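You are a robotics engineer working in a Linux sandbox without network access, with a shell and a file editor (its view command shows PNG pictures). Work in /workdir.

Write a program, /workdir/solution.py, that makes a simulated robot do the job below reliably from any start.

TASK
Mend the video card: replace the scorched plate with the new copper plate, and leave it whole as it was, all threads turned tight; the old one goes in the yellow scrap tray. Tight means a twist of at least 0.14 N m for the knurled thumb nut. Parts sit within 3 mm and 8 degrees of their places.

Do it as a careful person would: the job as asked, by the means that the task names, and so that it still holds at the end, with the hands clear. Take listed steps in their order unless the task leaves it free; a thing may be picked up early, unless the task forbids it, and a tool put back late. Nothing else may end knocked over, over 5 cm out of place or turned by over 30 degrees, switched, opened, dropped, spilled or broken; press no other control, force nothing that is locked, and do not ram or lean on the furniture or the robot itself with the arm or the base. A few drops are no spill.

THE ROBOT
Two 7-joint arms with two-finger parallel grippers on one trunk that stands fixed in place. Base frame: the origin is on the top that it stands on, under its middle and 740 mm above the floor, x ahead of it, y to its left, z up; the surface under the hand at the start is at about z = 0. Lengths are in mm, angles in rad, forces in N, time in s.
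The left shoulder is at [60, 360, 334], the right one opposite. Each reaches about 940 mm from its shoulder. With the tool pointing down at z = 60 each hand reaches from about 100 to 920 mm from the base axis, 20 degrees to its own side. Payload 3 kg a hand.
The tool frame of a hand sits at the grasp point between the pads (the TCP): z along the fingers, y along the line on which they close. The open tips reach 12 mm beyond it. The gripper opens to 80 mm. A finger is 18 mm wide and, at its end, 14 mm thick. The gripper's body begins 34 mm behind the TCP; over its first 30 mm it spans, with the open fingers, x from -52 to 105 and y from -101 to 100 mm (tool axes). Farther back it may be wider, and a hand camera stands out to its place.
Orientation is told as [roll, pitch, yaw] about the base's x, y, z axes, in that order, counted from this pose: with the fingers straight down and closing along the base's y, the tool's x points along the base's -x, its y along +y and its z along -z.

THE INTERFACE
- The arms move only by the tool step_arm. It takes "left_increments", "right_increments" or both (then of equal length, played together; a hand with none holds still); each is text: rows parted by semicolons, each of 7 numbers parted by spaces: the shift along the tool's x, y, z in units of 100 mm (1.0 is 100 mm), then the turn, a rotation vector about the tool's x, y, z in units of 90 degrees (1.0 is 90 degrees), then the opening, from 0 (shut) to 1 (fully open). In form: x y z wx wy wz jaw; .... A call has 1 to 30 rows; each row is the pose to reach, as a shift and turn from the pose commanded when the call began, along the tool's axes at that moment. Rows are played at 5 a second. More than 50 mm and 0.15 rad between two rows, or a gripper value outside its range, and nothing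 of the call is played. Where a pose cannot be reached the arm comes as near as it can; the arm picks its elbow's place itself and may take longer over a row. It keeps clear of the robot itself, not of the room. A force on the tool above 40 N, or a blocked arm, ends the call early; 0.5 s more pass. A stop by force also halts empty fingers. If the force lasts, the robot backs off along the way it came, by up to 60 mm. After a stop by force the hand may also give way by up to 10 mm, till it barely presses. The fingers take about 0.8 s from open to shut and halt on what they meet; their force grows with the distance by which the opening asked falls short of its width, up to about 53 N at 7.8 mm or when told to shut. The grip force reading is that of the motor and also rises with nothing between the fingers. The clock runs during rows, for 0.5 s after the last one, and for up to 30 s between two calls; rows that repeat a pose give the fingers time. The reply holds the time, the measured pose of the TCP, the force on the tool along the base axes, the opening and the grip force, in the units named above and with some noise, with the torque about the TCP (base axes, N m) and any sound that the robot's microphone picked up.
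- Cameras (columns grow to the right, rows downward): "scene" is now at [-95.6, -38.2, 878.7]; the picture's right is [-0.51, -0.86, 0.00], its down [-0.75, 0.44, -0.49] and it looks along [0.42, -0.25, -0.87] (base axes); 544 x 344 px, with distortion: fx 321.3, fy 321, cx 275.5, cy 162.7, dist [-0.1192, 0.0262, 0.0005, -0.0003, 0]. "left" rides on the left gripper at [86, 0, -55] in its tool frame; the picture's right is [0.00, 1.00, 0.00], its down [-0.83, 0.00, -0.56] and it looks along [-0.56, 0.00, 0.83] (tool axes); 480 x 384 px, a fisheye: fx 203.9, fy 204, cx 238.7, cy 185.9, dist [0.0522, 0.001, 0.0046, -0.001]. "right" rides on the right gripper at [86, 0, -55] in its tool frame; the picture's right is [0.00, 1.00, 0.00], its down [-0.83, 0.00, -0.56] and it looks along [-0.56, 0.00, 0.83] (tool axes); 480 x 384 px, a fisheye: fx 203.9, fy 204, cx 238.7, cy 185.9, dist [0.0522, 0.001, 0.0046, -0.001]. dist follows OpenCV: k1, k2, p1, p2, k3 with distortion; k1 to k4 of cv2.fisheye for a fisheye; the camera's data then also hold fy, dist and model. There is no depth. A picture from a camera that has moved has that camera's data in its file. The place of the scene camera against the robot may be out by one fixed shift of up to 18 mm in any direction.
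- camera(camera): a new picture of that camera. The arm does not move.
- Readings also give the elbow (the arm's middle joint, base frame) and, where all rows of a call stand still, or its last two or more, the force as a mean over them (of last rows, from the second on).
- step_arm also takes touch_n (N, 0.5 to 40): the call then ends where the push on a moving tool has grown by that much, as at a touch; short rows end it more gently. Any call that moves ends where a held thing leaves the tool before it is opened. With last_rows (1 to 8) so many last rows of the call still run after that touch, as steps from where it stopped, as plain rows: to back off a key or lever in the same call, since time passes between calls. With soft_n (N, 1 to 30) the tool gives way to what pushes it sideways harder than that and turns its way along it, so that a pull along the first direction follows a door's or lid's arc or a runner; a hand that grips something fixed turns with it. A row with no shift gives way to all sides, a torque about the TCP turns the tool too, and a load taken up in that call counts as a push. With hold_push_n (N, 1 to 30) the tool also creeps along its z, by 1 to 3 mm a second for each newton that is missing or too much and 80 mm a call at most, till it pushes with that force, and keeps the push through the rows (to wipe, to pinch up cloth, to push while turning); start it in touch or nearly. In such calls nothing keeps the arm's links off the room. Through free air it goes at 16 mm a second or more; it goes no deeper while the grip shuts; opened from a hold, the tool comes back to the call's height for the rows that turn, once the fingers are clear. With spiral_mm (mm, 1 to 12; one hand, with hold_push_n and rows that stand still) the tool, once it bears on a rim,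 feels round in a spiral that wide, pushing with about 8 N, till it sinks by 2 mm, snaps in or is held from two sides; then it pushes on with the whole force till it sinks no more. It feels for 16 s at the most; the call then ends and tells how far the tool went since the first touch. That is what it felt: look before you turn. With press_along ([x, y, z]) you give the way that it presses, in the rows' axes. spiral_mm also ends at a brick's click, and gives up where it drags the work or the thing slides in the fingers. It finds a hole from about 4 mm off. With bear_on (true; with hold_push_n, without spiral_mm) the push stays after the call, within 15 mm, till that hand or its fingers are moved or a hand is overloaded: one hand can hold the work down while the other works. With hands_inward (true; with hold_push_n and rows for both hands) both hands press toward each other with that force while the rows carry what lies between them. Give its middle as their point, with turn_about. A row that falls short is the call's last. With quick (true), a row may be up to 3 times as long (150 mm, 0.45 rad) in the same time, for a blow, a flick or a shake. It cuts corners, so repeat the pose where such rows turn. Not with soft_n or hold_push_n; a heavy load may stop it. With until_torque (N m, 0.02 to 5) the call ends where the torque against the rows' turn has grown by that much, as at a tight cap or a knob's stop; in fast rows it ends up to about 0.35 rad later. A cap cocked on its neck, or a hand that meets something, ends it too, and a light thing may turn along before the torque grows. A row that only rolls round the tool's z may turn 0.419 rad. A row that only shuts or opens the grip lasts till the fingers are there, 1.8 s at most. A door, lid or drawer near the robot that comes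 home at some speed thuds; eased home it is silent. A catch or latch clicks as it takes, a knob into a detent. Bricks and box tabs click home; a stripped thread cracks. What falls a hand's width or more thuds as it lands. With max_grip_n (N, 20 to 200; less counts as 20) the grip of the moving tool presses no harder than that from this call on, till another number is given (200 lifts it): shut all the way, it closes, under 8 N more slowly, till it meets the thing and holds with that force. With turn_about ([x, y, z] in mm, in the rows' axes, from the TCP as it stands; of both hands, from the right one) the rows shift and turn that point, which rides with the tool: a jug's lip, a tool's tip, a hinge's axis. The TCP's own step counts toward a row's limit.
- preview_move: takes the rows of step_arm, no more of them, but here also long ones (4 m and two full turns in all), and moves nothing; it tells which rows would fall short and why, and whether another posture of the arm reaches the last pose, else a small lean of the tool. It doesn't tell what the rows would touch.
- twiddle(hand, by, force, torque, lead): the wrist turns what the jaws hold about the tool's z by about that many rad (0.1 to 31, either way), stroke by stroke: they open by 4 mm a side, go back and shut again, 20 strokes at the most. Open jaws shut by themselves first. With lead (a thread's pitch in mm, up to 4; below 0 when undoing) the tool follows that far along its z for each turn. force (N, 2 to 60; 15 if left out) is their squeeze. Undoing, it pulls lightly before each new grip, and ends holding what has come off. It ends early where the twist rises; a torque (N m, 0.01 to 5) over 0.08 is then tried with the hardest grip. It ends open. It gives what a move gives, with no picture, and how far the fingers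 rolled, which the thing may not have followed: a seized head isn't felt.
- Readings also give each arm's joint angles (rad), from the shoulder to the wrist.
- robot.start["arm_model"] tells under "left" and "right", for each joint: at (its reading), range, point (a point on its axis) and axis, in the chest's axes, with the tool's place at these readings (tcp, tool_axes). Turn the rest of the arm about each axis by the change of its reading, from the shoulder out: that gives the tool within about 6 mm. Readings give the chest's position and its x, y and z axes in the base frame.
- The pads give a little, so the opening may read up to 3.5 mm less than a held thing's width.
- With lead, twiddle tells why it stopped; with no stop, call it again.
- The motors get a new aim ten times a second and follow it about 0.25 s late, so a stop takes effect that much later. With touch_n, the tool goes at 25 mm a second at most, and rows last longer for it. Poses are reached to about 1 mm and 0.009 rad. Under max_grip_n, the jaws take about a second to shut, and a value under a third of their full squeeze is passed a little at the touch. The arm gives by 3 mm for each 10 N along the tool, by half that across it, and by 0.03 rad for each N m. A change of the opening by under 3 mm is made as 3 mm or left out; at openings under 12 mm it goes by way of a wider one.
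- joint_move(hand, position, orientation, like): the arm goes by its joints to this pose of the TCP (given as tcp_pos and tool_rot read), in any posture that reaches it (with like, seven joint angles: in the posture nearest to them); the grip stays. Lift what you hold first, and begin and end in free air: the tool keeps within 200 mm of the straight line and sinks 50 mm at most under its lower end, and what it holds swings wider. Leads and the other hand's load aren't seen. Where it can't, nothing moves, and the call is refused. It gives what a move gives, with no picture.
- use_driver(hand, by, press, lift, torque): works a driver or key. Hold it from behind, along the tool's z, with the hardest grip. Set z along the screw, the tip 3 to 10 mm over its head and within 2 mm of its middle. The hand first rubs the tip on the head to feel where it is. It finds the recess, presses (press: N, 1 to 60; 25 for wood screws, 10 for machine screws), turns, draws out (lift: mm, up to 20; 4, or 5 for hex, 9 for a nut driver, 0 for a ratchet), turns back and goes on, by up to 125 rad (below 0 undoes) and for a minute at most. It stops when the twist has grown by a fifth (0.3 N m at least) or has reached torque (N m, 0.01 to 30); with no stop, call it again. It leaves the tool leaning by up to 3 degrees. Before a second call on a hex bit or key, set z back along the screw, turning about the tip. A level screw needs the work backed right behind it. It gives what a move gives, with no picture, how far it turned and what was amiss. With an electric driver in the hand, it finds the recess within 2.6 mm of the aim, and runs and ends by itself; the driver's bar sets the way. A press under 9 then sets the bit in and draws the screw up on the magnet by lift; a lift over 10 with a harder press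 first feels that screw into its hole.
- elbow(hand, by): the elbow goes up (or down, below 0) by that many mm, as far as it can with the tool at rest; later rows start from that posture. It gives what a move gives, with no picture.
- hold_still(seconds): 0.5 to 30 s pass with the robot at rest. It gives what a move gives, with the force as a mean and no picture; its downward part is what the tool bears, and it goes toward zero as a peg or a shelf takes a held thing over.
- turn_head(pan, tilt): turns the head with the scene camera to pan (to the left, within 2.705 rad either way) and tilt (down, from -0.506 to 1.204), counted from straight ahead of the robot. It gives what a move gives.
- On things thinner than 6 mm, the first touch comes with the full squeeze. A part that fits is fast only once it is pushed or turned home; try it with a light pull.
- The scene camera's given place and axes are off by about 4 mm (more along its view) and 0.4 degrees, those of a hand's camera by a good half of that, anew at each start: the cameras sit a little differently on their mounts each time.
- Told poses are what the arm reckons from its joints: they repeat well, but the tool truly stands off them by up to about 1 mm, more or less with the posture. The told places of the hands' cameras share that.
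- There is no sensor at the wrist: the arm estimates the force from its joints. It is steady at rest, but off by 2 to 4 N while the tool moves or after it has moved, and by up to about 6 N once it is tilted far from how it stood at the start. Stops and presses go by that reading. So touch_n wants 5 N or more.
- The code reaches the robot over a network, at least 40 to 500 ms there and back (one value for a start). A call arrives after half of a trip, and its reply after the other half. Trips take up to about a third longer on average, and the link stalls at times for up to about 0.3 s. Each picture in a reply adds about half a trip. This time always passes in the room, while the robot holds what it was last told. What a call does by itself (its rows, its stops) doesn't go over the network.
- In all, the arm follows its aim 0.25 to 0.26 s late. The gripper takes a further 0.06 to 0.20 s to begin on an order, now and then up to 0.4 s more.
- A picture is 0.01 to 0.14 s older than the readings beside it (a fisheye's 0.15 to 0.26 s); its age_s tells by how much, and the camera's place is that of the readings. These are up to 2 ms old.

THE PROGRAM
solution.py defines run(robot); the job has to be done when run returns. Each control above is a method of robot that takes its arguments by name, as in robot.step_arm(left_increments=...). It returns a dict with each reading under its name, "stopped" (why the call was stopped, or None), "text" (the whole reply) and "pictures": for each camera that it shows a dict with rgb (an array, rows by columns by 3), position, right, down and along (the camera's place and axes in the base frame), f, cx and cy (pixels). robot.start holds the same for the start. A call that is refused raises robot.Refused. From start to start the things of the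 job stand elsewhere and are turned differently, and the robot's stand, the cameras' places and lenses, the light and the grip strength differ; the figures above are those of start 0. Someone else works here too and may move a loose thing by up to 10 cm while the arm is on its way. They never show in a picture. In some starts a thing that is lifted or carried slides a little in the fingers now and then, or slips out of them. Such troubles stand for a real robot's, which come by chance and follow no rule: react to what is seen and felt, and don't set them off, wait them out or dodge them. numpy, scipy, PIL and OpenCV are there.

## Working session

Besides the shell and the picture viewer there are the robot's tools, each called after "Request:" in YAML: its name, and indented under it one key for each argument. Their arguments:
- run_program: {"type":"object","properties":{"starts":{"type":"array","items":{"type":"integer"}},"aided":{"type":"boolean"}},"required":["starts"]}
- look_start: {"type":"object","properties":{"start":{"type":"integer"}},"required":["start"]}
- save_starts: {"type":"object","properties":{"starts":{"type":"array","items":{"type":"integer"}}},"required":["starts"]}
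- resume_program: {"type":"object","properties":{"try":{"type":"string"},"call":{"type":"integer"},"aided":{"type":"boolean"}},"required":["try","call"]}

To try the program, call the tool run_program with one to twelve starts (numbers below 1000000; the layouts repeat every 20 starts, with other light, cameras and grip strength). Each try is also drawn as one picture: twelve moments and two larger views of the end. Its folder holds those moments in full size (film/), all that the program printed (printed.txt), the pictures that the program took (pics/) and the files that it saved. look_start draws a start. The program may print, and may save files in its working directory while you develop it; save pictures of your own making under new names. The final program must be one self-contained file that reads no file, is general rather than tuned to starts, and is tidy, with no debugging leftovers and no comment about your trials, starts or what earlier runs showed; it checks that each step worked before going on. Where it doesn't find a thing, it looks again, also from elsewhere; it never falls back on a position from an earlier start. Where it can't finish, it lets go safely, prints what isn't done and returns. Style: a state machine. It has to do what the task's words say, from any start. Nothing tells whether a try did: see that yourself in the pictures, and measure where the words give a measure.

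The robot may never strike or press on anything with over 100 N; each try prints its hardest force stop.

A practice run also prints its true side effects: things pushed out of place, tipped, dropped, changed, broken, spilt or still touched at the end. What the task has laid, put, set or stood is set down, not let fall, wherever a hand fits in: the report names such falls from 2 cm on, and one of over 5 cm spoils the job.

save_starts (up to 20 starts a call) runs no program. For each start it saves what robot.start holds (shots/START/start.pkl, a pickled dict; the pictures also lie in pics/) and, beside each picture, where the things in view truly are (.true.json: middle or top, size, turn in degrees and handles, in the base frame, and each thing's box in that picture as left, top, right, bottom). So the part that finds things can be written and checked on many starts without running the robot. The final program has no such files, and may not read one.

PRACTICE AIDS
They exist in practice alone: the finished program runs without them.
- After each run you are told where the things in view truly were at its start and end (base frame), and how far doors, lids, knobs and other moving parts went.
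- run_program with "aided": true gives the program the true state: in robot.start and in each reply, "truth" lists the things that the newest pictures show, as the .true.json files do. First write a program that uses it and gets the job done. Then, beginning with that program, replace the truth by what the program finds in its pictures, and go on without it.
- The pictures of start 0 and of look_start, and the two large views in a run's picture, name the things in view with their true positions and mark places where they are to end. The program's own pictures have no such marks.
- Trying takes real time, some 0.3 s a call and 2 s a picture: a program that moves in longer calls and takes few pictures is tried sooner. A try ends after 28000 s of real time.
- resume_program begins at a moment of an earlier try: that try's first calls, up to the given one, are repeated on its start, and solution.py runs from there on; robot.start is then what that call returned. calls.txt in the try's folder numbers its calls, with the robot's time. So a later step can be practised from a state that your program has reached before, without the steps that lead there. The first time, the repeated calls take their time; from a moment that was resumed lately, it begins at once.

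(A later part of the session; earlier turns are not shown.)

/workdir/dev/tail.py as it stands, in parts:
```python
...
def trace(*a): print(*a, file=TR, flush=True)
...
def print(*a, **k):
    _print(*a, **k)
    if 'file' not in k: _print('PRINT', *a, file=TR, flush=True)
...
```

```bash
cd /workdir && cat > dev/slips.py <<'E'
import glob,re,sys
n=0
for f in sorted(glob.glob('/workdir/runs/0[2-9][0-9]_*/trace.txt')):
    L=open(f).read().split('\n')
    if any('STRESS' in l for l in L): continue
    n+=1
    for i,l in enumerate(L):
        if l.startswith('PRINT') and ('slipped out' in l or 'not where it was' in l or 'held up on' in l):
            name=re.search(r'": the (.*?) (slipped|is not|was held)',l).group(1)
            key={'heat sink':'sink','copper plate':'copper','scorched plate':'scorched'}.get(name,name.split()[-1])
            last=[x for x in L[max(0,i-4):i] if re.match(r' +#\d+ t',x)]
            pos=re.search(r'\[[-\d., ]+\]',last[-1]).group(0) if last else ''
            pic=next((x for x in L[i:i+40] if 'picture' in x),'')
            print(f.split('/')[-2],l.split('"')[1][:22].ljust(22),l.split('": the ')[1][:30].ljust(30),pos,'->',[p.strip() for p in pic.split('picture')[-1].split(';') if key in p])
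print(n)
E
python3 dev/slips.py | cut -c1-210
```

```text
025_start6 fit the copper plate   copper plate is not where it w [77.7, 213.3, 55.7] -> ['26 copper [77.0, 213.0, 16.0] y-127.0 t0']
025_start6 put things right after copper plate slipped out of th [180.3, 26.8, 58.3] -> []
026_start23 put the scorched plate scorched plate was held up on  [253.0, -304.8, 82.0] -> ['22 scorched [390.0, -96.0, 3.0] y-31.0 t0']
026_start23 put the scorched plate scorched plate slipped out of  [388.6, -96.8, 49.1] -> ['28 scorched [389.0, -97.0, 3.0] y-31.0 t0']
026_start24 put things right after scorched plate slipped out of  [490.5, 265.9, 51.7] -> []
029_start53 turn the thumb nuts ti second nut is not where it was [253.0, -292.2, 115.1] -> ['41 nut [245.0, -294.0, 68.0] y-8.0 t0', 'nut [246.0, -575.0, 12.0] y-67.0 t0']
029_start59 take the thumb nuts of first nut slipped out of the f [270.6, -167.1, 68.5] -> ['11 nut [195.0, 56.0, 64.0] y-90.0 t0', 'nut [257.0, -163.0, 9.0] y70.0 t90']
031_start0 take the shroud and th shroud slipped out of the fing [236.1, -192.2, 107.0] -> ['shroud [238.0, -233.0, 57.0] y-100.0 t4']
031_start0 take the shroud and th heat sink slipped out of the f [335.9, -281.0, 63.4] -> ['22 sink [314.0, -282.0, 17.0] y-90.0 t16']
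031_start1 put the heat sink and  shroud slipped out of the fing [244.8, -228.3, 108.1] -> ['shroud [322.0, -277.0, 15.0] y-91.0 t0']
031_start12 take the shroud and th shroud slipped out of the fing [246.9, 167.1, 106.9] -> []
031_start19 take the thumb nuts of first nut slipped out of the f [204.1, -123.5, 90.8] -> ['11 nut [195.0, 56.0, 64.0] y-90.0 t0', 'nut [195.0, -116.0, 68.0] y0.0 t0']
031_start19 put the heat sink and  heat sink slipped out of the f [330.4, -28.8, 54.6] -> ['36 sink [330.0, -31.0, 10.0] y-90.0 t0']
031_start2 put the scorched plate scorched plate slipped out of  [257.0, -308.2, 83.6] -> ['22 scorched [294.0, -290.0, 10.0] y-80.0 t18']
031_start3 put the scorched plate scorched plate slipped out of  [245.1, -279.0, 52.9] -> ['24 scorched [245.0, -280.0, 17.0] y-90.0 t0']
031_start3 fit the copper plate   copper plate slipped out of th [267.1, -313.2, 91.2] -> ['35 copper [267.0, -348.0, 32.0] y-92.0 t90']
031_start4 take the shroud and th heat sink slipped out of the f [261.8, 230.5, 94.0] -> ['20 sink [258.0, 194.0, 30.0] y-135.0 t0']
031_start5 take the thumb nuts of first nut slipped out of the f [303.4, -86.9, 53.8] -> ['11 nut [195.0, 156.0, 64.0] y-90.0 t0', 'nut [256.0, -40.0, 9.0] y29.0 t90']
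031_start5 take the shroud and th heat sink slipped out of the f [353.5, -1.8, 55.4] -> ['23 sink [311.0, 17.0, 10.0] y-89.0 t0']
031_start66 fit the copper plate   copper plate is not where it w [92.2, 202.8, 51.6] -> ['59 copper [77.0, 213.0, 16.0] y-127.0 t0']
031_start7 take the thumb nuts of first nut slipped out of the f [271.7, -66.8, 68.7] -> ['11 nut [195.0, 156.0, 64.0] y-90.0 t0', 'nut [252.0, -53.0, 12.0] y8.0 t0']
031_start7 put the heat sink and  shroud slipped out of the fing [256.7, 185.4, 104.1] -> ['shroud [263.0, 200.0, 15.0] y-68.0 t0']
031_start7 put the thumb nuts bac second nut slipped out of the  [195.3, 155.9, 93.5] -> ['67 nut [113.0, 38.0, 9.0] y-102.0 t90', 'nut [252.0, -53.0, 12.0] y8.0 t0']
031_start78 put the thumb nuts bac first nut is not where it was. [271.4, -526.0, 59.2] -> ['47 nut [245.0, -244.0, 64.0] y-100.0 t0', 'nut [340.0, -516.0, 12.0] y31.0 t0']
031_start8 take the thumb nuts of second nut slipped out of the  [75.4, 145.5, 53.6] -> ['14 nut [99.0, 148.0, 12.0] y-29.0 t0', 'nut [315.0, -95.0, 12.0] y-12.0 t0']
031_start8 put the heat sink and  heat sink slipped out of the f [225.5, 66.3, 94.2] -> ['34 sink [275.0, 61.0, 10.0] y-91.0 t0']
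032_start100 take the thumb nuts of first nut slipped out of the f [350.1, -446.5, 56.1] -> ['10 nut [245.0, -194.0, 64.0] y-90.0 t0', 'nut [334.0, -428.0, 9.0] y32.0 t90']
032_start100 take the thumb nuts of second nut slipped out of the  [237.8, -169.9, 91.8] -> ['29 nut [184.0, -130.0, 9.0] y-89.0 t90', 'nut [245.0, -366.0, 64.0] y-118.0 t0']
032_start102 take the thumb nuts of first nut slipped out of the f [248.1, -652.1, 56.2] -> ['9 nut [245.0, -194.0, 64.0] y-90.0 t0', 'nut [246.0, -598.0, 17.0] y-75.0 t0']
032_start102 put the thumb nuts bac first nut slipped out of the f [249.1, -670.0, 54.7] -> ['17 nut [245.0, -194.0, 64.0] y-90.0 t0', 'nut [248.0, -671.0, 12.0] y-50.0 t0']
032_start102 put the thumb nuts bac first nut slipped out of the f [247.1, -366.3, 93.2] -> ['23 nut [245.0, -194.0, 64.0] y-90.0 t0', 'nut [248.0, -393.0, 17.0] y-106.0 t13']
032_start104 take the thumb nuts of first nut slipped out of the f [356.2, 262.8, 103.4] -> ['11 nut [319.0, 255.0, 64.0] y-135.0 t0', 'nut [321.0, 235.0, 64.0] y168.0 t0']
032_start104 put the thumb nuts bac first nut slipped out of the f [198.2, 132.4, 93.0] -> ['20 nut [319.0, 255.0, 64.0] y-135.0 t0', 'nut [241.0, 167.0, 64.0] y174.0 t0']
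032_start104 take the thumb nuts of second nut slipped out of the  [428.9, 321.4, 53.1] -> ['31 nut [396.0, 301.0, 12.0] y-79.0 t0', 'nut [197.0, 134.0, 64.0] y100.0 t0']
032_start104 put the thumb nuts bac second nut slipped out of the  [357.8, 277.2, 92.9] -> ['37 nut [388.0, 294.0, 12.0] y-72.0 t0', 'nut [197.0, 134.0, 64.0] y100.0 t0']
032_start104 take the thumb nuts of first nut slipped out of the f [428.8, 321.3, 53.1] -> ['48 nut [319.0, 255.0, 64.0] y-134.0 t0', 'nut [406.0, 304.0, 12.0] y12.0 t0']
032_start104 put the thumb nuts bac first nut slipped out of the f [198.6, 132.9, 92.5] -> ['54 nut [319.0, 255.0, 64.0] y-134.0 t0', 'nut [241.0, 153.0, 59.0] y-3.0 t62']
032_start105 take the thumb nuts of first nut slipped out of the f [313.7, -95.3, 53.6] -> ['11 nut [195.0, 156.0, 64.0] y-90.0 t0', 'nut [296.0, -83.0, 12.0] y20.0 t0']
032_start105 put the thumb nuts bac first nut slipped out of the f [257.4, -57.1, 64.2] -> ['17 nut [195.0, 156.0, 64.0] y-90.0 t0', 'nut [268.0, -77.0, 9.0] y87.0 t90']
032_start105 put things right after first nut is not where it was. [266.9, -79.1, 46.3] -> ['38 nut [195.0, 156.0, 64.0] y-90.0 t0', 'nut [170.0, -115.0, 9.0] y107.0 t90']
032_start105 take the thumb nuts of second nut slipped out of the  [89.8, 146.5, 53.9] -> ['63 nut [129.0, 148.0, 12.0] y8.0 t0', 'nut [195.0, -16.0, 64.0] y-5.0 t0']
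032_start105 put the thumb nuts bac second nut slipped out of the  [161.3, 151.5, 92.0] -> ['69 nut [129.0, 147.0, 12.0] y16.0 t0', 'nut [195.0, -16.0, 64.0] y-5.0 t0']
032_start106 take the thumb nuts of first nut slipped out of the f [195.8, 123.7, 91.5] -> ['11 nut [319.0, 255.0, 64.0] y-135.0 t0', 'nut [197.0, 134.0, 68.0] y-33.0 t0']
032_start106 put the thumb nuts bac first nut slipped out of the f [191.1, 74.5, 87.9] -> ['20 nut [319.0, 255.0, 64.0] y-135.0 t0', 'nut [187.0, 41.0, 12.0] y-78.0 t0']
032_start106 take the thumb nuts of second nut slipped out of the  [331.9, 292.3, 92.0] -> ['31 nut [319.0, 255.0, 68.0] y-45.0 t0', 'nut [197.0, 134.0, 64.0] y172.0 t0']
032_start106 put the thumb nuts bac second nut slipped out of the  [320.1, 255.7, 92.3] -> ['40 nut [288.0, 340.0, 9.0] y-141.0 t90', 'nut [197.0, 134.0, 64.0] y172.0 t0']
032_start106 put things right after second nut is not where it was [288.9, 337.1, 45.5] -> ['61 nut [219.0, 398.0, 9.0] y-129.0 t90', 'nut [197.0, 134.0, 64.0] y172.0 t0']
032_start107 take the thumb nuts of first nut slipped out of the f [266.6, -63.5, 74.1] -> ['11 nut [195.0, 156.0, 64.0] y-90.0 t0', 'nut [233.0, -111.0, 9.0] y-7.0 t90']
032_start109 take the thumb nuts of first nut slipped out of the f [256.4, 215.4, 98.6] -> ['11 nut [319.0, 255.0, 64.0] y-135.0 t0', 'nut [221.0, 179.0, 61.0] y-50.0 t109']
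032_start109 take the thumb nuts of second nut slipped out of the  [231.5, 43.0, 76.1] -> ['40 nut [237.0, 61.0, 12.0] y-48.0 t0', 'nut [197.0, 134.0, 64.0] y168.0 t0']
032_start109 put the thumb nuts bac second nut slipped out of the  [313.2, 238.7, 92.4] -> ['46 nut [288.0, 229.0, 61.0] y83.0 t112', 'nut [197.0, 134.0, 64.0] y168.0 t0']
032_start109 put the thumb nuts bac second nut is not where it was [283.8, 232.1, 96.6] -> ['55 nut [288.0, 229.0, 61.0] y83.0 t112', 'nut [197.0, 134.0, 64.0] y168.0 t0']
032_start111 take the thumb nuts of first nut slipped out of the f [292.9, -497.6, 88.7] -> ['10 nut [245.0, -294.0, 64.0] y-90.0 t0', 'nut [336.0, -584.0, 9.0] y61.0 t90']
032_start111 take the thumb nuts of second nut slipped out of the  [291.2, -389.0, 80.6] -> ['39 nut [340.0, -368.0, 9.0] y-70.0 t90', 'nut [245.0, -466.0, 64.0] y104.0 t0']
032_start111 put things right after second nut is not where it was [338.7, -368.3, 45.2] -> ['48 nut [316.0, -431.0, 9.0] y-68.0 t90', 'nut [245.0, -466.0, 64.0] y104.0 t0']
032_start113 take the thumb nuts of first nut slipped out of the f [243.3, -559.2, 65.7] -> ['11 nut [245.0, -294.0, 64.0] y-90.0 t0', 'nut [231.0, -525.0, 9.0] y-128.0 t90']
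032_start113 put the thumb nuts bac first nut is not where it was. [244.1, -634.5, 45.7] -> ['23 nut [245.0, -294.0, 64.0] y-90.0 t0', 'nut [247.0, -638.0, 9.0] y-150.0 t90']
032_start113 put the thumb nuts bac first nut slipped out of the f [245.1, -532.5, 72.3] -> ['29 nut [245.0, -294.0, 64.0] y-90.0 t0', 'nut [241.0, -530.0, 9.0] y-158.0 t90']
032_start116 take the thumb nuts of first nut slipped out of the f [392.1, -86.5, 56.9] -> ['11 nut [35.0, -185.0, 64.0] y45.0 t0', 'nut [346.0, -82.0, 12.0] y40.0 t0']
032_start116 put the thumb nuts bac first nut slipped out of the f [203.7, -66.1, 86.0] -> ['17 nut [35.0, -185.0, 64.0] y45.0 t0', 'nut [224.0, -70.0, 12.0] y-9.0 t0']
032_start116 take the thumb nuts of second nut slipped out of the  [69.4, -168.8, 92.8] -> ['40 nut [35.0, -185.0, 68.0] y49.0 t0', 'nut [156.0, -63.0, 64.0] y-79.0 t0']
032_start116 put the thumb nuts bac second nut slipped out of the  [344.7, -46.1, 55.6] -> ['47 nut [386.0, -27.0, 12.0] y37.0 t0', 'nut [156.0, -63.0, 64.0] y-79.0 t0']
032_start118 take the thumb nuts of first nut slipped out of the f [260.6, -472.4, 90.2] -> ['11 nut [245.0, -244.0, 64.0] y-90.0 t0', 'nut [248.0, -549.0, 9.0] y0.0 t90']
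032_start118 put the thumb nuts bac first nut is not where it was. [-9.1, -631.5, 45.8] -> ['28 nut [245.0, -244.0, 64.0] y-90.0 t0', 'nut [-7.0, -626.0, 9.0] y-30.0 t90']
032_start118 put the thumb nuts bac first nut is not where it was. [-8.4, -631.6, 45.8] -> []
032_start119 take the thumb nuts of first nut slipped out of the f [314.8, -196.4, 53.3] -> ['11 nut [195.0, 56.0, 64.0] y-90.0 t0', 'nut [295.0, -184.0, 12.0] y12.0 t0']
032_start119 put the thumb nuts bac first nut slipped out of the f [195.0, -116.6, 91.9] -> ['17 nut [195.0, 56.0, 64.0] y-90.0 t0', 'nut [266.0, -254.0, 9.0] y-70.0 t90']
032_start119 put the thumb nuts bac first nut is not where it was. [270.1, -246.6, 45.3] -> ['52 nut [195.0, 56.0, 64.0] y-90.0 t0', 'nut [266.0, -247.0, 9.0] y-81.0 t90']
033_start1 put the heat sink and  shroud slipped out of the fing [232.3, -251.6, 106.5] -> ['shroud [204.0, -237.0, 29.0] y-105.0 t35']
033_start102 take the shroud and th shroud slipped out of the fing [247.2, -279.0, 78.3] -> ['shroud [245.0, -280.0, 38.0] y-90.0 t0']
033_start104 put the thumb nuts bac second nut is not where it was [375.5, 331.7, 57.9] -> ['38 nut [331.0, 356.0, 9.0] y-122.0 t90', 'nut [428.0, 321.0, 12.0] y143.0 t0']
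033_start105 take the thumb nuts of first nut was held up on its w [196.2, -15.5, 90.8] -> ['11 nut [195.0, 156.0, 64.0] y-90.0 t0', 'nut [195.0, -16.0, 68.0] y5.0 t0']
033_start105 put things right after first nut was held up on its w [197.5, -15.0, 90.3] -> ['11 nut [195.0, 156.0, 64.0] y-90.0 t0', 'nut [195.0, -16.0, 68.0] y5.0 t0']
033_start105 put things right after first nut was held up on its w [198.3, -14.9, 90.4] -> ['11 nut [195.0, 156.0, 64.0] y-90.0 t0', 'nut [195.0, -16.0, 68.0] y5.0 t0']
033_start105 put things right after first nut was held up on its w [199.5, -14.2, 90.3] -> ['11 nut [195.0, 156.0, 64.0] y-90.0 t0', 'nut [195.0, -16.0, 68.0] y5.0 t0']
033_start105 put things right after first nut was held up on its w [199.4, -14.7, 90.3] -> ['11 nut [195.0, 156.0, 64.0] y-90.0 t0', 'nut [195.0, -16.0, 68.0] y5.0 t0']
033_start105 put things right after first nut slipped out of the f [199.3, -21.9, 92.9] -> ['11 nut [195.0, 156.0, 64.0] y-90.0 t0', 'nut [195.0, -16.0, 68.0] y5.0 t0']
033_start113 fit the copper plate   copper plate is not where it w [293.6, -384.0, 114.5] -> ['29 copper [240.0, -380.0, 19.0] y-90.0 t6']
033_start113 put the thumb nuts bac second nut slipped out of the  [243.8, -161.6, 54.5] -> ['54 nut [234.0, -152.0, 9.0] y-27.0 t90']
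033_start16 put the thumb nuts bac first nut is not where it was. [466.4, -54.8, 57.8] -> ['54 nut [35.0, -185.0, 63.0] y-63.0 t0', 'nut [519.0, -128.0, 9.0] y60.0 t90']
033_start3 fit the copper plate   copper plate slipped out of th [247.1, -332.8, 94.1] -> []
033_start3 fit the copper plate   copper plate slipped out of th [231.0, -374.9, 94.4] -> ['32 copper [216.0, -393.0, 11.0] y27.0 t163']
033_start3 put the thumb nuts bac first nut slipped out of the f [350.4, -451.2, 54.8] -> ['52 nut [245.0, -194.0, 64.0] y-36.0 t0', 'nut [327.0, -435.0, 9.0] y-122.0 t90']
034_start0 take the shroud and th heat sink slipped out of the f [320.8, -280.5, 78.1] -> ['19 sink [353.0, -280.0, 19.0] y-90.0 t173']
034_start1 put the heat sink and  shroud slipped out of the fing [245.2, -228.4, 108.1] -> ['shroud [345.0, -274.0, 29.0] y-104.0 t90']
034_start12 fit the copper plate   copper plate slipped out of th [194.2, 70.7, 61.4] -> ['27 copper [188.0, 37.0, 19.0] y101.0 t170']
034_start13 take the shroud and th shroud slipped out of the fing [188.7, -525.1, 108.4] -> ['shroud [249.0, -447.0, 34.0] y-140.0 t25']
034_start15 put the scorched plate scorched plate slipped out of  [118.5, -101.7, 124.5] -> ['22 scorched [158.0, -106.0, 6.0] y99.0 t172']
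034_start15 put the scorched plate scorched plate is not where it [158.0, -106.0, 42.5] -> []
034_start15 fit the copper plate   copper plate slipped out of th [217.7, -78.1, 115.0] -> ['45 copper [198.0, -77.0, 14.0] y37.0 t19']
034_start19 take the shroud and th shroud slipped out of the fing [195.6, -27.8, 106.7] -> ['shroud [195.0, -30.0, 38.0] y-90.0 t0']
034_start19 put the thumb nuts bac first nut slipped out of the f [239.0, -144.5, 88.8] -> ['52 nut [195.0, 56.0, 63.0] y-155.0 t0', 'nut [257.0, -154.0, 12.0] y-2.0 t0']
034_start2 put the scorched plate scorched plate slipped out of  [268.1, -334.5, 91.8] -> ['22 scorched [253.0, -333.0, 15.0] y87.0 t180']
034_start2 put things right after heat sink slipped out of the f [253.4, -244.4, 109.3] -> []
034_start5 put the thumb nuts bac second nut slipped out of the  [194.1, 156.0, 92.4] -> ['39 nut [138.0, 87.0, 9.0] y175.0 t90', 'nut [315.0, -95.0, 12.0] y11.0 t0']
034_start7 put the heat sink and  heat sink slipped out of the f [195.5, 70.3, 93.6] -> ['31 sink [221.0, 67.0, 29.0] y-90.0 t14']
034_start7 put the thumb nuts bac first nut slipped out of the f [278.0, -70.9, 66.6] -> ['50 nut [195.0, 156.0, 64.0] y-131.0 t0', 'nut [273.0, -71.0, 9.0] y63.0 t90']
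034_start9 take the thumb nuts of first nut slipped out of the f [223.2, 122.6, 92.0] -> ['11 nut [319.0, 255.0, 64.0] y-135.0 t0', 'nut [219.0, 124.0, 64.0] y-52.0 t0']
034_start9 take the thumb nuts of second nut slipped out of the  [339.3, 346.6, 54.3] -> ['20 nut [338.0, 335.0, 12.0] y-111.0 t0', 'nut [257.0, 45.0, 12.0] y-66.0 t0']
034_start9 take the shroud and th shroud slipped out of the fing [258.7, 194.1, 106.2] -> ['shroud [258.0, 194.0, 38.0] y-135.0 t0']
036_start120 put the heat sink and  shroud is not where it was.    [233.7, -15.6, 64.6] -> ['shroud [274.0, -15.0, 15.0] y-150.0 t0']
036_start124 put the thumb nuts bac second nut is not where it was [227.6, 566.3, 58.5] -> ['38 nut [164.0, 517.0, 9.0] y-38.0 t90', 'nut [345.0, 364.0, 12.0] y-15.0 t0']
036_start124 put things right after second nut is not where it was [370.6, 472.4, 114.3] -> ['45 nut [369.0, 478.0, 9.0] y-166.0 t90', 'nut [345.0, 364.0, 12.0] y-15.0 t0']
036_start124 put things right after second nut is not where it was [416.0, 432.3, 114.8] -> ['53 nut [410.0, 434.0, 9.0] y-105.0 t90', 'nut [345.0, 364.0, 12.0] y-15.0 t0']
036_start131 take the thumb nuts of first nut slipped out of the f [294.5, -498.6, 78.7] -> ['11 nut [245.0, -294.0, 64.0] y-90.0 t0', 'nut [204.0, -563.0, 9.0] y-60.0 t90']
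036_start136 take the thumb nuts of first nut slipped out of the f [255.3, -49.7, 56.3] -> ['11 nut [35.0, -185.0, 64.0] y45.0 t0', 'nut [255.0, -32.0, 9.0] y135.0 t90']
036_start136 take the shroud and th shroud slipped out of the fing [94.7, -123.6, 94.0] -> ['shroud [95.0, -124.0, 38.0] y45.0 t0']
036_start136 put the thumb nuts bac first nut is not where it was. [259.1, -28.5, 55.7] -> ['61 nut [35.0, -185.0, 64.0] y-32.0 t0', 'nut [286.0, -117.0, 9.0] y43.0 t90']
036_start136 put things right after first nut is not where it was. [269.2, -108.1, 114.4] -> ['77 nut [35.0, -185.0, 64.0] y-32.0 t0', 'nut [276.0, -108.0, 9.0] y105.0 t90']
036_start136 put things right after first nut is not where it was. [301.2, -45.6, 115.1] -> ['85 nut [35.0, -185.0, 64.0] y-32.0 t0', 'nut [308.0, -48.0, 9.0] y75.0 t90']
036_start138 put the heat sink and  shroud is not where it was.    [260.8, -636.5, 65.2] -> ['shroud [247.0, -776.0, 15.0] y-90.0 t0']
036_start139 put the thumb nuts bac first nut is not where it was. [315.9, -194.1, 57.9] -> ['43 nut [195.0, 56.0, 64.0] y-51.0 t0', 'nut [247.0, -202.0, 9.0] y-16.0 t90']
039_start109 put the thumb nuts bac second nut is not where it was [228.6, 565.6, 58.3] -> ['38 nut [241.0, 482.0, 9.0] y41.0 t90', 'nut [353.0, 354.0, 12.0] y-81.0 t0']
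039_start109 put things right after second nut is not where it was [352.8, 443.1, 114.9] -> ['46 nut [349.0, 442.0, 9.0] y105.0 t90', 'nut [353.0, 354.0, 12.0] y-81.0 t0']
039_start113 put the thumb nuts bac second nut slipped out of the  [349.3, -544.7, 51.6] -> ['47 nut [351.0, -544.0, 12.0] y21.0 t0', 'nut [366.0, -467.0, 12.0] y0.0 t0']
039_start113 put the thumb nuts bac first nut is not where it was. [365.8, -467.5, 58.2] -> ['57 nut [245.0, -294.0, 64.0] y-94.0 t0', 'nut [421.0, -532.0, 9.0] y-60.0 t90']
039_start122 put the thumb nuts bac second nut is not where it was [172.7, -86.5, 58.1] -> ['47 nut [145.0, -130.0, 9.0] y109.0 t90', 'nut [260.0, -674.0, 12.0] y-45.0 t0']
039_start136 put the heat sink and  shroud slipped out of the fing [385.3, -77.3, 68.1] -> ['shroud [427.0, -59.0, 15.0] y58.0 t0']
039_start139 put the heat sink and  shroud is not where it was.    [256.9, 195.5, 62.7] -> ['shroud [174.0, 166.0, 15.0] y-31.0 t0']
040_start106 take the thumb nuts of first nut slipped out of the f [191.0, 76.2, 88.3] -> ['11 nut [319.0, 255.0, 64.0] y-135.0 t0', 'nut [123.0, 197.0, 10.0] y9.0 t69']
040_start106 put the thumb nuts bac first nut is not where it was. [125.6, 187.3, 59.4] -> ['56 nut [319.0, 255.0, 64.0] y156.0 t0', 'nut [123.0, 197.0, 10.0] y9.0 t69']
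040_start106 put things right after first nut slipped out of the f  -> ['74 nut [319.0, 255.0, 64.0] y156.0 t0', 'nut [215.0, -753.0, 438.0] y-3.0 t72']
040_start107 take the shroud and th shroud slipped out of the fing [195.4, 71.3, 106.2] -> ['shroud [196.0, 70.0, 38.0] y-90.0 t0']
040_start113 put the scorched plate scorched plate slipped out of  [300.4, -487.7, 96.0] -> ['40 scorched [326.0, -471.0, 3.0] y-86.0 t0']
040_start122 put the thumb nuts bac second nut is not where it was [173.4, -86.2, 58.3] -> ['42 nut [95.0, -111.0, 9.0] y37.0 t90', 'nut [243.0, -673.0, 12.0] y-75.0 t0']
040_start135 put the thumb nuts bac second nut is not where it was [-219.7, -326.6, 58.2] -> ['52 nut [-251.0, -404.0, 12.0] y70.0 t0', 'nut [268.0, -202.0, 12.0] y75.0 t0']
040_start57 put the scorched plate tray is not where it was.      [360.4, -667.1, 57.1] -> ['tray [366.0, -668.0, 12.0] y-90.0 t0']
042_start106 take the shroud and th shroud slipped out of the fing [332.6, 347.8, 106.4] -> ['shroud [259.0, 377.0, 15.0] y-144.0 t180']
042_start113 take the thumb nuts of second nut slipped out of the  [244.5, -107.6, 56.1] -> ['14 nut [244.0, -138.0, 12.0] y-28.0 t0']
042_start113 fit the copper plate   copper plate slipped out of th [216.3, -454.9, 94.6] -> ['30 copper [192.0, -505.0, 6.0] y-156.0 t9']
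042_start122 put the thumb nuts bac second nut is not where it was [173.6, -88.1, 58.0] -> ['39 nut [251.0, -48.0, 9.0] y-9.0 t90', 'nut [242.0, -673.0, 12.0] y-76.0 t0']
042_start125 take the shroud and th shroud slipped out of the fing [315.5, 296.2, 67.9] -> ['shroud [298.0, 264.0, 15.0] y-84.0 t0']
042_start136 put the thumb nuts bac second nut is not where it was [182.7, -188.5, 58.3] -> ['50 nut [162.0, -289.0, 9.0] y-116.0 t90', 'nut [267.0, -41.0, 12.0] y52.0 t0']
139
```

```bash
cd /workdir && cat src/30_planner.py
```

```text
# ----------------------------------------------------------------------------- keeping clear

COLUMNS = np.array([(66.0, -354.0), (66.0, 354.0)])
COLUMN_KEEP_OUT = 98.5
MAST_BAR = Box(level(-16, 0, 104), (178, 54, 18))
BASE_FEET = [Box(level(-30, y, 80), (130, 150, 80)) for y in (-360, 360)]
NEAR_BALLS, FAR_BALLS, MOVING_BALLS, HAND_BALLS = BALL_LINK <= 2, BALL_LINK >= 4, BALL_LINK >= 2, BALL_LINK == 7
SELF_PAIRS = (BALL_LINK[NEAR_BALLS, None] < 2) | (BALL_LINK[FAR_BALLS] > 4)
SELF_MARGINS = np.choose(BALL_LINK[FAR_BALLS] - 4, (32, 11, 0, 19))
SELF_GAPS = BALL_RADIUS[NEAR_BALLS, None] + BALL_RADIUS[FAR_BALLS] + SELF_MARGINS
UNSEEN_HEIGHT = 285.0
WORK_RADIUS = 550.0
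TRAVEL_HEIGHT = 115.0
TRAVEL_TILT = 0.68
AMPLE_SLACK = 16.0
ROUTE_MARGINS = (15, 10, 4)
WRIST_ROOM = 206.0
COLUMN_ROOM = 235.0
JOINT_WEIGHTS = np.array([1, 1, 1, 1, 0.7, 0.7, 0.25])


def cheapest_first(options):
    return sorted(options, key=lambda option: option[0])


def distances(a, b):
    square = (a * a).sum(-1)[..., :, None] + (b * b).sum(-1)[..., None, :] - 2 * a @ np.swapaxes(b, -1, -2)
    return np.sqrt(np.maximum(square, 0))


def mast_distance(points):
    x, y, z = np.moveaxis(points, -1, 0)
    radius = np.hypot(x, y)
    foot = np.hypot(np.maximum(radius - 50, 0), np.maximum(z - 48, 0))
    neck = np.hypot(np.maximum(radius - 40, 0), np.maximum(z - 120, 0))
    pole = np.hypot(x + 0.22 * np.maximum(z - 100, 0), y) - 28
    return np.minimum(np.minimum(foot, neck), np.minimum(pole, MAST_BAR.distance(points)))


def leaned(tool, towards, angle):
    """A tool's pose turned about its grasp point so that its back moves towards a level direction."""
    axis = np.cross((0, 0, 1), towards)
    return pose(tool[:3, 3], max(angle, 0.0) * axis / max(norm(axis), 1e-9)) @ level(*-tool[:3, 3]) @ tool


def raised(hand, tool, rise):
    """A tool's pose lifted, and righted if it lies very flat.

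    It first keeps to the plane of its pads. Near the arm's own column it moves out once it is clear,
    and leans to give the wrist room.
    """
    tool = shifted(tool, *-tool[:2, 1] * tool[2, 1] / (1.01 - tool[2, 1] ** 2) * np.clip(rise, 0, 35))
    away = (tool[:3, 3] - shoulder(hand)) * (1, 1, 0)
    top = shifted(tool, *away[:2] / norm(away) * np.clip(min(rise - 35, COLUMN_ROOM - norm(away)), 0, None), rise)
    top = leaned(top, top[:3, 2], (tilt_of(top) - TRAVEL_TILT) * np.clip(rise / 35, 0, 1))
    out = (carry(top, (0, 0, -TOOL_LENGTH)) - shoulder(hand)) * (1, 1, 0)
    return leaned(top, out, min(min(rise, top[2, 3] - 70) / 100, (WRIST_ROOM - norm(out)) / TOOL_LENGTH))


def way_up(hand, tool):
    """Poses from a tool's up to the height of travel."""
    rise = max(TRAVEL_HEIGHT - tool[2, 3], 35)
    return [raised(hand, tool, rise * share) for share in (0, 0.3, 0.62, 1)]


def unsteadiness(hand, postures, tools):
    """The cost of coming near a singular posture low over the table: there the force readings run wild."""
    low = [tool[2, 3] < TRAVEL_HEIGHT - 20 for tool in tools]
    if not any(low):
        return 0.0
    jacobians = jacobian_of(*link_frames(follow(hand, postures, tools)[:, low]))
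    return 500 * np.maximum(0.055 - np.linalg.svd(jacobians, compute_uv=False)[..., -1].min(-1), 0)


@dataclasses.dataclass
class Load:
    """What a hand carries: its points in the tool's frame, the tool's pose when it is level, how far it may lean."""

    points: np.ndarray
    upright: np.ndarray
    lean: float


NO_LOAD = Load(np.zeros((0, 3)), FINGERS_DOWN, 0.75)


class Room:
    """What the arms keep clear of: the robot itself, the table and the things seen on it.

    Away from the place of work, and everywhere until that has been seen, they stay high.
    """

    def __init__(self):
        self.work = None
        self.tall = []
        self.low = {}
        self.joints = {}
        self.load = NO_LOAD
        self.trail = {hand: np.zeros((0, 7)) for hand in SIDE}

    @contextlib.contextmanager
    def carrying(self, kind, grip):
        self.load = Load(carry(inv(grip), kind.body), pose(turn=turn_of(grip)), kind.lean)
        try:
            yield
        finally:
            self.load = NO_LOAD

    def tall_slack(self, balls, radius):
        """By how many mm balls are clear of the robot's fixed parts and the tall things, beyond the margins."""
        parts = [mast_distance(balls) - 7]
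        parts += [np.maximum(norm(balls[..., :2] - column, axis=-1) - COLUMN_KEEP_OUT, balls[..., 2] - 190)
                  for column in COLUMNS]
        parts += [foot.distance(balls) - 20 for foot in BASE_FEET]
        parts += [solid.distance(balls) - 8 for solid in self.tall]
        return (np.minimum.reduce(parts) - radius).min(-1)

    def fixed_slack(self, balls, radius):
        """The same for all that doesn't move."""
        underside = balls[..., 2] - radius
        seen = -1000.0 if self.work is None else WORK_RADIUS - norm(balls[..., :2] - self.work, axis=-1) - radius
        parts = [np.maximum(underside - UNSEEN_HEIGHT, seen), 4 * (underside - 12)]
        parts += [5 * (solid.distance(balls) - radius) for solid in self.low.values()]
        return np.minimum(np.minimum.reduce(parts).min(-1), self.tall_slack(balls, radius))

    def pieces(self, but=None):
        return [piece for name, solid in self.low.items() if name != but for piece in solid.pieces]

    def finger_room(self, hand, tool, opening, but):
        """By how many mm the open fingers miss the table and all things but one as they come down to a pose."""
        fingers = np.vstack([(FINGER + (0, opening / 2, 0)) * (1, side, 1) for side in (1, -1)])
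        points = carry_each([raised(hand, tool, rise) for rise in (1, 10, 20)], fingers)
        return min(points[..., 2].min(), *(piece.distance(points).min() for piece in self.pieces(but)))

    def hand_slack(self, tools):
        return self.fixed_slack(carry_each(tools, BALL_CENTRE[HAND_BALLS]), BALL_RADIUS[HAND_BALLS])

    def slack(self, hand, joints, travelling=False):
        """By how many mm postures are clear of everything, beyond the margins."""
        joints = np.asarray(joints, float)
        load = self.load
        balls, held = arm_shape(hand, np.nan_to_num(joints), np.vstack([load.upright[2, :3], (0, 0, 0), load.points]))
        moving, radius = balls[..., MOVING_BALLS, :], BALL_RADIUS[MOVING_BALLS]
        own = distances(balls[..., NEAR_BALLS, :], balls[..., FAR_BALLS, :]) - SELF_GAPS
        partner = arm_shape(other(hand), self.joints[other(hand)])[0]
        ends = np.sort(200 * np.minimum(joints - JOINT_LOW, JOINT_HIGH - joints) - 8, -1)
        parts = [
            ends[..., 0] if travelling else np.maximum(ends[..., 0], np.minimum(ends[..., 1] - 10, 9)),
            100 * (joints[..., 3] - 0.5),
            own[..., SELF_PAIRS].min(-1),
            ((distances(moving, partner) - BALL_RADIUS).min(-1) - radius - 25).min(-1),
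            self.fixed_slack(moving, radius),
        ]
        if travelling:
            up, tcp = held[..., 0, 2] - held[..., 1, 2], held[..., 1, :]
            parts += [self.fixed_slack(held[..., 1:, :], np.r_[20.0, np.zeros(len(load.points))])]
            parts += [3 * (tcp[..., 2] - TRAVEL_HEIGHT + 12), 200 * (load.lean - np.arccos(np.clip(up, -1, 1)))]
            parts += [solid.distance(tcp) - 55 for solid in self.tall]
        return np.where(np.isnan(joints).any(-1), -1000.0, np.minimum.reduce(parts))

    def slack_along(self, hand, postures, tools):
        return self.slack(hand, follow(hand, postures, tools)).min(-1)

    def starts_for(self, hand, tools, most=24):
        """Postures at the first of close tool poses that can follow the rest, with their least slack."""
        postures = postures_at(hand, tools[0])
        postures = postures[np.abs(postures[:, 2]) < 2.3]
        slack = self.slack(hand, postures, travelling=True)
        postures, slack = postures[slack > 0], slack[slack > 0]
        keep = np.unique(np.linspace(0, len(postures) - 1, min(most, len(postures))).astype(int))
        postures, slack = postures[keep], slack[keep]
        if len(postures) and len(tools) > 1:
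            slack = np.minimum(slack, self.slack_along(hand, postures, tools[1:]))
        return postures[slack > 0], slack[slack > 0]

    def plans(self, hand, options, wanted, from_here=False):
        """The best of the (cost, path, detail) options, which come cheapest first, as (posture, path, detail)."""
        joints, found, merits, effort = self.joints[hand], [], [], 0
        least = -4.0 if from_here else 0.0
        for cost, path, detail in options:
            better = sum(merit > AMPLE_SLACK - cost - 3 for merit in merits)
            if better >= wanted or effort > (25 if better else 60 if found else 120):
                break
            tools = densify(path, 30, 0.3)
            if self.hand_slack(tools or path).min() <= least:
                continue
            effort += 1
            if from_here:
                postures, slack = joints[None], self.slack_along(hand, [joints], tools)
            else:
                postures, slack = self.starts_for(hand, path[:1] + tools)
            if len(slack) and slack.max() > least:
                merit = np.minimum(slack, AMPLE_SLACK) + 0.02 * np.minimum(slack, 60) - cost
                merit -= unsteadiness(hand, postures, tools)
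                merits.append(merit.max())
                losses = 1.5 * np.abs(postures - joints) @ JOINT_WEIGHTS - merit
                found += [(loss, (posture, path, detail)) for loss, posture in zip(losses, postures)]
        return [plan for _, plan in cheapest_first(found)]

    def can_stand(self, hand, tool):
        return self.hand_slack([tool])[0] > 0 and (self.slack(hand, postures_at(hand, tool, 0.08)) > 0).any()

    def can_reach(self, hand, path):
        """Whether the arm can follow a path that begins at the height of travel."""
        return self.hand_slack(path).min() > 0 and len(self.starts_for(hand, path[:1] + densify(path, 30, 0.3))[0]) > 0

    def free_ones(self, hand, postures, margin):
        return postures[self.slack(hand, postures, travelling=True) > margin + 1]

    def free_between(self, hand, a, b, margin):
        span = np.abs(b - a).max()
        share = np.linspace(0, 1, 3 + int(span / 0.04))
        slack = self.slack(hand, a + share[:, None] * (b - a), travelling=True)
        near_ends = np.minimum(min(slack[0] - 2, 0) + 40 * span * share,
                               min(slack[-1] - 2, 0) + 40 * span * (1 - share))
        return (slack >= np.minimum(near_ends, margin)).all()

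    def waypoints(self, hand, start, goal, seed):
        """Free postures round two ends and between them, the more and the farther out the higher the seed."""
        chance = np.random.default_rng(seed)
        ends = [tool_pose(hand, start), tool_pose(hand, goal)]
        ways = [(0, 0, 1)] + [(math.cos(yaw), math.sin(yaw), 0.3) for yaw in np.arange(8) * math.pi / 4 + seed]
        groups = [(3, follow(hand, [end], [shifted(tool, *30 * i * np.array(way)) for i in range(1, 9)])[0, 1::2])
                  for end, tool in zip((start, goal), ends) for way in ways]
        for end in (start, goal):
            groups += [(12, end + chance.normal(0, spread, (150, 7))) for spread in (0.1, 0.25)]
        between, load = [], self.load
        for share in chance.random(80 + 80 * seed):
            position = ends[0][:3, 3] + share * (ends[1] - ends[0])[:3, 3] + chance.normal(0, 140 + 40 * seed, 3)
            position[2] = max(position[2] if load is NO_LOAD or seed else 0, TRAVEL_HEIGHT + 50 * chance.random())
            lean = chance.normal(0, (load.lean / 3, load.lean / 3, 0))
            tool = pose(position, lean) @ level(0, 0, 0, 7 * chance.random()) @ load.upright
            between.append(postures_at(hand, tool, 0.1))
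        between = chance.permutation(np.concatenate(between))[:1200 + 1200 * seed]
        if tilt_of(load.upright) < load.lean / 4:
            between[:, 6] = start[6] + chance.uniform(-0.2, 1.2, len(between)) * (goal - start)[6]
            between[:, 6] += chance.normal(0, 0.4 + 0.3 * seed, len(between))
        groups.append((220 + 120 * seed, between))
        return np.concatenate([self.free_ones(hand, group, ROUTE_MARGINS[seed])[:count] for count, group in groups])

    def remember(self, hand, postures):
        """Adds the postures of a route to the arm's trail, so that a narrow way is found again."""
        for posture in postures:
            if not (np.abs(self.trail[hand][-3:] - posture).max(-1) < 0.03).any():
                self.trail[hand] = np.vstack([self.trail[hand][-200:], posture])

    def route(self, hand, start, goal, seed=0):
        """Postures that lead from one to another by straight joint moves, or None."""
        margin = ROUTE_MARGINS[seed]
        if seed == 0 and self.free_between(hand, start, goal, margin):
            self.remember(hand, (start, goal))
            return [goal]
        trail = self.free_ones(hand, self.trail[hand], margin - 6)
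        nodes = np.vstack([start, goal, trail, self.waypoints(hand, start, goal, seed)])
        length = norm((nodes[:, None] - nodes) * JOINT_WEIGHTS, axis=-1)
        cost = length + 0.3 * length ** 2 + 0.3
        steps = 2 + np.arange(len(trail) - 1)
        cost[steps, steps + 1] = cost[steps + 1, steps] = cost[steps, steps + 1] / (1 + 4 * seed)
        cost[0, 1] = 0
        free = set()
        for _ in range(600):
            before = dijkstra(cost, indices=0, return_predecessors=True)[1]
            if before[1] < 0:
                return None
            chain = [1]
            while chain[0] != 0:
                chain.insert(0, before[chain[0]])
            edges = [edge for edge in zip(chain, chain[1:]) if edge not in free]
            for i, j in edges:
                if self.free_between(hand, nodes[i], nodes[j], margin):
                    free.add((i, j))
                else:
                    cost[i, j] = cost[j, i] = 0
            if free.issuperset(edges):
                self.remember(hand, nodes[chain])
                return list(nodes[chain[1:]])
        return None

    def height_under(self, points, margin):
        """The top of the highest low thing near each point."""
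        tops = [np.where(solid.ground_distance(points) < margin, solid.top, 0.0) for solid in self.low.values()]
        return np.maximum.reduce(tops + [np.zeros(points.shape[:-1])])

    def skim(self, path, underside):
        """A path's poses, each set as low as lets points of the tool's frame pass over the things on the table."""
        tools = path[:1] + densify(path, 20, 0.2)
        points = carry_each(tools, underside)
        lifts = (np.maximum(self.height_under(points, 30) + 11, 38) - points[..., 2]).max(-1)
        heights = np.array([tool[2, 3] for tool in tools]) + lifts
        steps = np.arange(len(tools))
        heights = (heights - 15 * np.abs(steps[:, None] - steps)).max(-1)
        return [at_height(tool, z) for tool, z in zip(tools, heights)]
```

```bash
cd /workdir && cat dev/t12.py | head -40; grep -n "fit LYING" runs/042_start136/trace.txt | sort -t q -k2 -r | head -5; grep -n "calibrated\|leaflet" runs/042_start136/trace.txt | cut -c1-160; cat src/20_kinematics.py | sed -n 1,75p
```

```text
exec(open('/workdir/dev/vlib.py').read())
def room_for(i):
    L=layout(i); card=at_height(L['fan shroud'],0); room=Room()
    room.joints={'left':REST.copy(),'right':REST.copy()}; room.work=card[:2,3]; room.low.update(card_solids(card))
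    tr=L.get('video card leaflet')
    edge=at_height(tr@level(0,-96.5),0) if tr is not None else card@{15:level(-5,180),16:level(-115,235,0,-0.04)}[i]
    room.tall=leaflet_solids(edge)
    return room,card,L
if __name__=='__main__':
  for i in (13,17,18,11,0,15,16,19):
    room,card,L=room_for(i); rng=np.random.default_rng(1)
    P=[]
    for z,us in ((375,(0,)),(117,(-86,0,86,288))):
        for u in us:
            q=np.concatenate([postures_at('right',card@level(u,121 if u>200 else 20*(z>300),z,yaw)@FINGERS_DOWN) for yaw in np.arange(0,6.28,0.5)])
            q=q[room.slack('right',q,True)>5]
            if len(q): P+=list(q[rng.integers(len(q),size=2)])
    out=[]
    for k in range(14):
        a,b=rng.choice(len(P),2,replace=False); t0=time.time()
        for seed in range(3):
            r=room.route('right',P[a],P[b],seed)
            if r is not None: break
        out.append('%s(%d,%.1fs)'%('X' if r is None else len(r),seed,time.time()-t0))
        if r is None: print('   ',P[a],P[b])
    print(i,len(P),*out)
1549:  fit LYING_NUT 4 [ 158.49 -287.47   19.     -0.      0.    153.43] q0.79 moved [-0.01  2.89 -0.   -0.    0.   18.43]
1325:  fit LYING_NUT 4 [ 158.53 -287.98   17.93   -0.      0.    153.13] q0.78 moved [-0.26 -0.3  -1.07 -0.    0.   11.93]
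1455:  fit LYING_NUT 4 [ 158.46 -287.88   18.21   -3.53    0.9   153.98] q0.78 moved [-0.17  0.45 -0.79  0.03  2.64  1.22]
1422:  fit LYING_NUT 4 [ 158.46 -287.88   18.21   -3.53    0.9   153.98] q0.78 moved [-0.17  0.45 -0.79  0.03  2.64  1.22]
1545:  fit LYING_NUT 4 [ 158.51 -287.51   19.     -0.      0.    153.77] q0.78 moved [-0.03  0.09 -0.   -0.    0.    0.92]
27:  calibrated [  96.53 -124.19   52.     -0.     -0.     44.82] [-2.91 -0.43 -3.5  -0.16 -0.05 -0.  ]
33:  leaflet [-220.61   31.54   -0.     -0.     -0.     41.38]
53:  calibrated [  96.84 -124.43   52.     -0.      0.     44.75] [-2.05  0.97 -5.2   1.55 -1.75 -1.24]
426:  calibrated [  94.93 -123.7    52.     -0.     -0.     45.48] [-2.26  0.04 -4.46 -3.05 -0.93 -0.62]
# ----------------------------------------------------------------------------- the robot's shape

SIDE = {'right': 1.0, 'left': -1.0}
JOINT_OFFSETS = [(0, 0, 0), (0, 0, -1), (0, 316, 1), (82.5, 0, 1), (-82.5, 384, -1), (0, 0, 1), (88, 0, 1)]
JOINT_SIGNS = np.array([1, 1, 1, -1, 1, -1, 1])
TOOL_LENGTH = 207.0
JOINT_LOW = np.array([-2.862, -1.728, -2.862, 0.105, -2.862, -0.576, -3.648])
JOINT_HIGH = np.array([2.862, 1.728, 2.862, 3.037, 2.862, 3.124, 2.077])

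# Balls (x, y, z, radius) that cover each link in its own frame; the last frame is the tool's.
LINK_BALLS = [
    [(0, -80, 0, 58), (0, -30, 0, 60), (0, -10, -60, 58), (0, 0, -120, 58), (0, 0, -170, 58)],
    [(0, 0, 30, 60), (0, 0, 80, 58), (0, -60, 15, 58), (0, -120, 0, 58), (0, -170, 0, 58)],
    [(0, 0, -60, 55), (0, 0, -100, 58), (40, 25, -35, 55), (82, 60, 0, 55), (82, 20, 0, 55)],
    [(0, 0, 20, 55), (0, 0, 60, 55), (-40, 35, 25, 55), (-82, 95, 0, 58), (-82, 60, 0, 55)],
    [(0, 0, -220, 58), (0, 45, -180, 48), (0, 75, -135, 35), (0, 85, -95, 35), (0, 90, -55, 38),
     (0, 55, 0, 50), (0, 80, 0, 50)],
    [(0, 0, 0, 50), (0, 0, -15, 48), (45, 15, 0, 50), (88, 35, 0, 48), (88, -10, 0, 48)],
    [],
    [(0, 0, -130, 46), (-7, 0, -82, 48), (87, 0, -63, 22), (70, 0, -90, 18), (45, 0, -115, 22)]
    + [(0, y, -48, 14) for y in (-88, 88)] + [(0, y, z, 31) for y in (-72, -36, 0, 36, 72) for z in (-82, -65)],
]
# Points on a finger, from the middle of its pad.
FINGER = np.array([(x, y, z) for x in np.linspace(-9, 9, 5) for y, z in
                   ((0, -8), (0, 12), (5, 12), (10, 12), (14.5, 12), (14.5, -6), (21, -14), (27, -22), (27, -34))])
BALL_LINK = np.array([link for link, balls in enumerate(LINK_BALLS) for _ in balls])
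BALL_CENTRE = np.array([ball[:3] for balls in LINK_BALLS for ball in balls], float)
BALL_RADIUS = np.array([ball[3] for balls in LINK_BALLS for ball in balls], float)


def other(hand):
    return 'left' if hand == 'right' else 'right'


def shoulder(hand):
    return np.array([60.0, -360.0 * SIDE[hand], 334.0])


def about_z(angle):
    cos, sin = np.cos(angle), np.sin(angle)
    matrix = np.zeros(np.shape(angle) + (3, 3))
    matrix[..., 0, 0], matrix[..., 0, 1], matrix[..., 1, 0], matrix[..., 1, 1] = cos, -sin, sin, cos
    matrix[..., 2, 2] = 1
    return matrix


def about_x(quarters):
    return np.array([[1.0, 0, 0], [0, 1 - abs(quarters), -quarters], [0, quarters, 1 - abs(quarters)]])


def mirrored(hand, matrix):
    """The left arm is the right one's mirror image: turns a pose of the one into that of the other."""
    mirror = np.diag([1.0, SIDE[hand], 1.0, 1.0])
    return mirror @ matrix @ mirror


def link_frames(joints):
    """Origins and axes of the right arm's seven links and its tool, for any array of postures."""
    angles = np.asarray(joints, float) * JOINT_SIGNS + [0, 0, 0, 0, 0, math.pi, math.pi]
    origin = np.broadcast_to(shoulder('right'), angles.shape[:-1] + (3,))
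    rotation = np.eye(3)
    origins, rotations = [], []
    for index, (across, along, quarters) in enumerate(JOINT_OFFSETS):
        origin = origin + rotation @ np.array([across, -along * quarters, 0.0])
        rotation = rotation @ about_x(quarters) @ about_z(angles[..., index])
        origins.append(origin)
        rotations.append(rotation)
    origins.append(origin + rotation[..., 2] * TOOL_LENGTH)
    return np.stack(origins, -2), np.stack(rotations + [rotation], -3)


def tool_pose(hand, joints):
    origins, rotations = link_frames(joints)
    matrix = level(*origins[-1])
    matrix[:3, :3] = rotations[-1]
```

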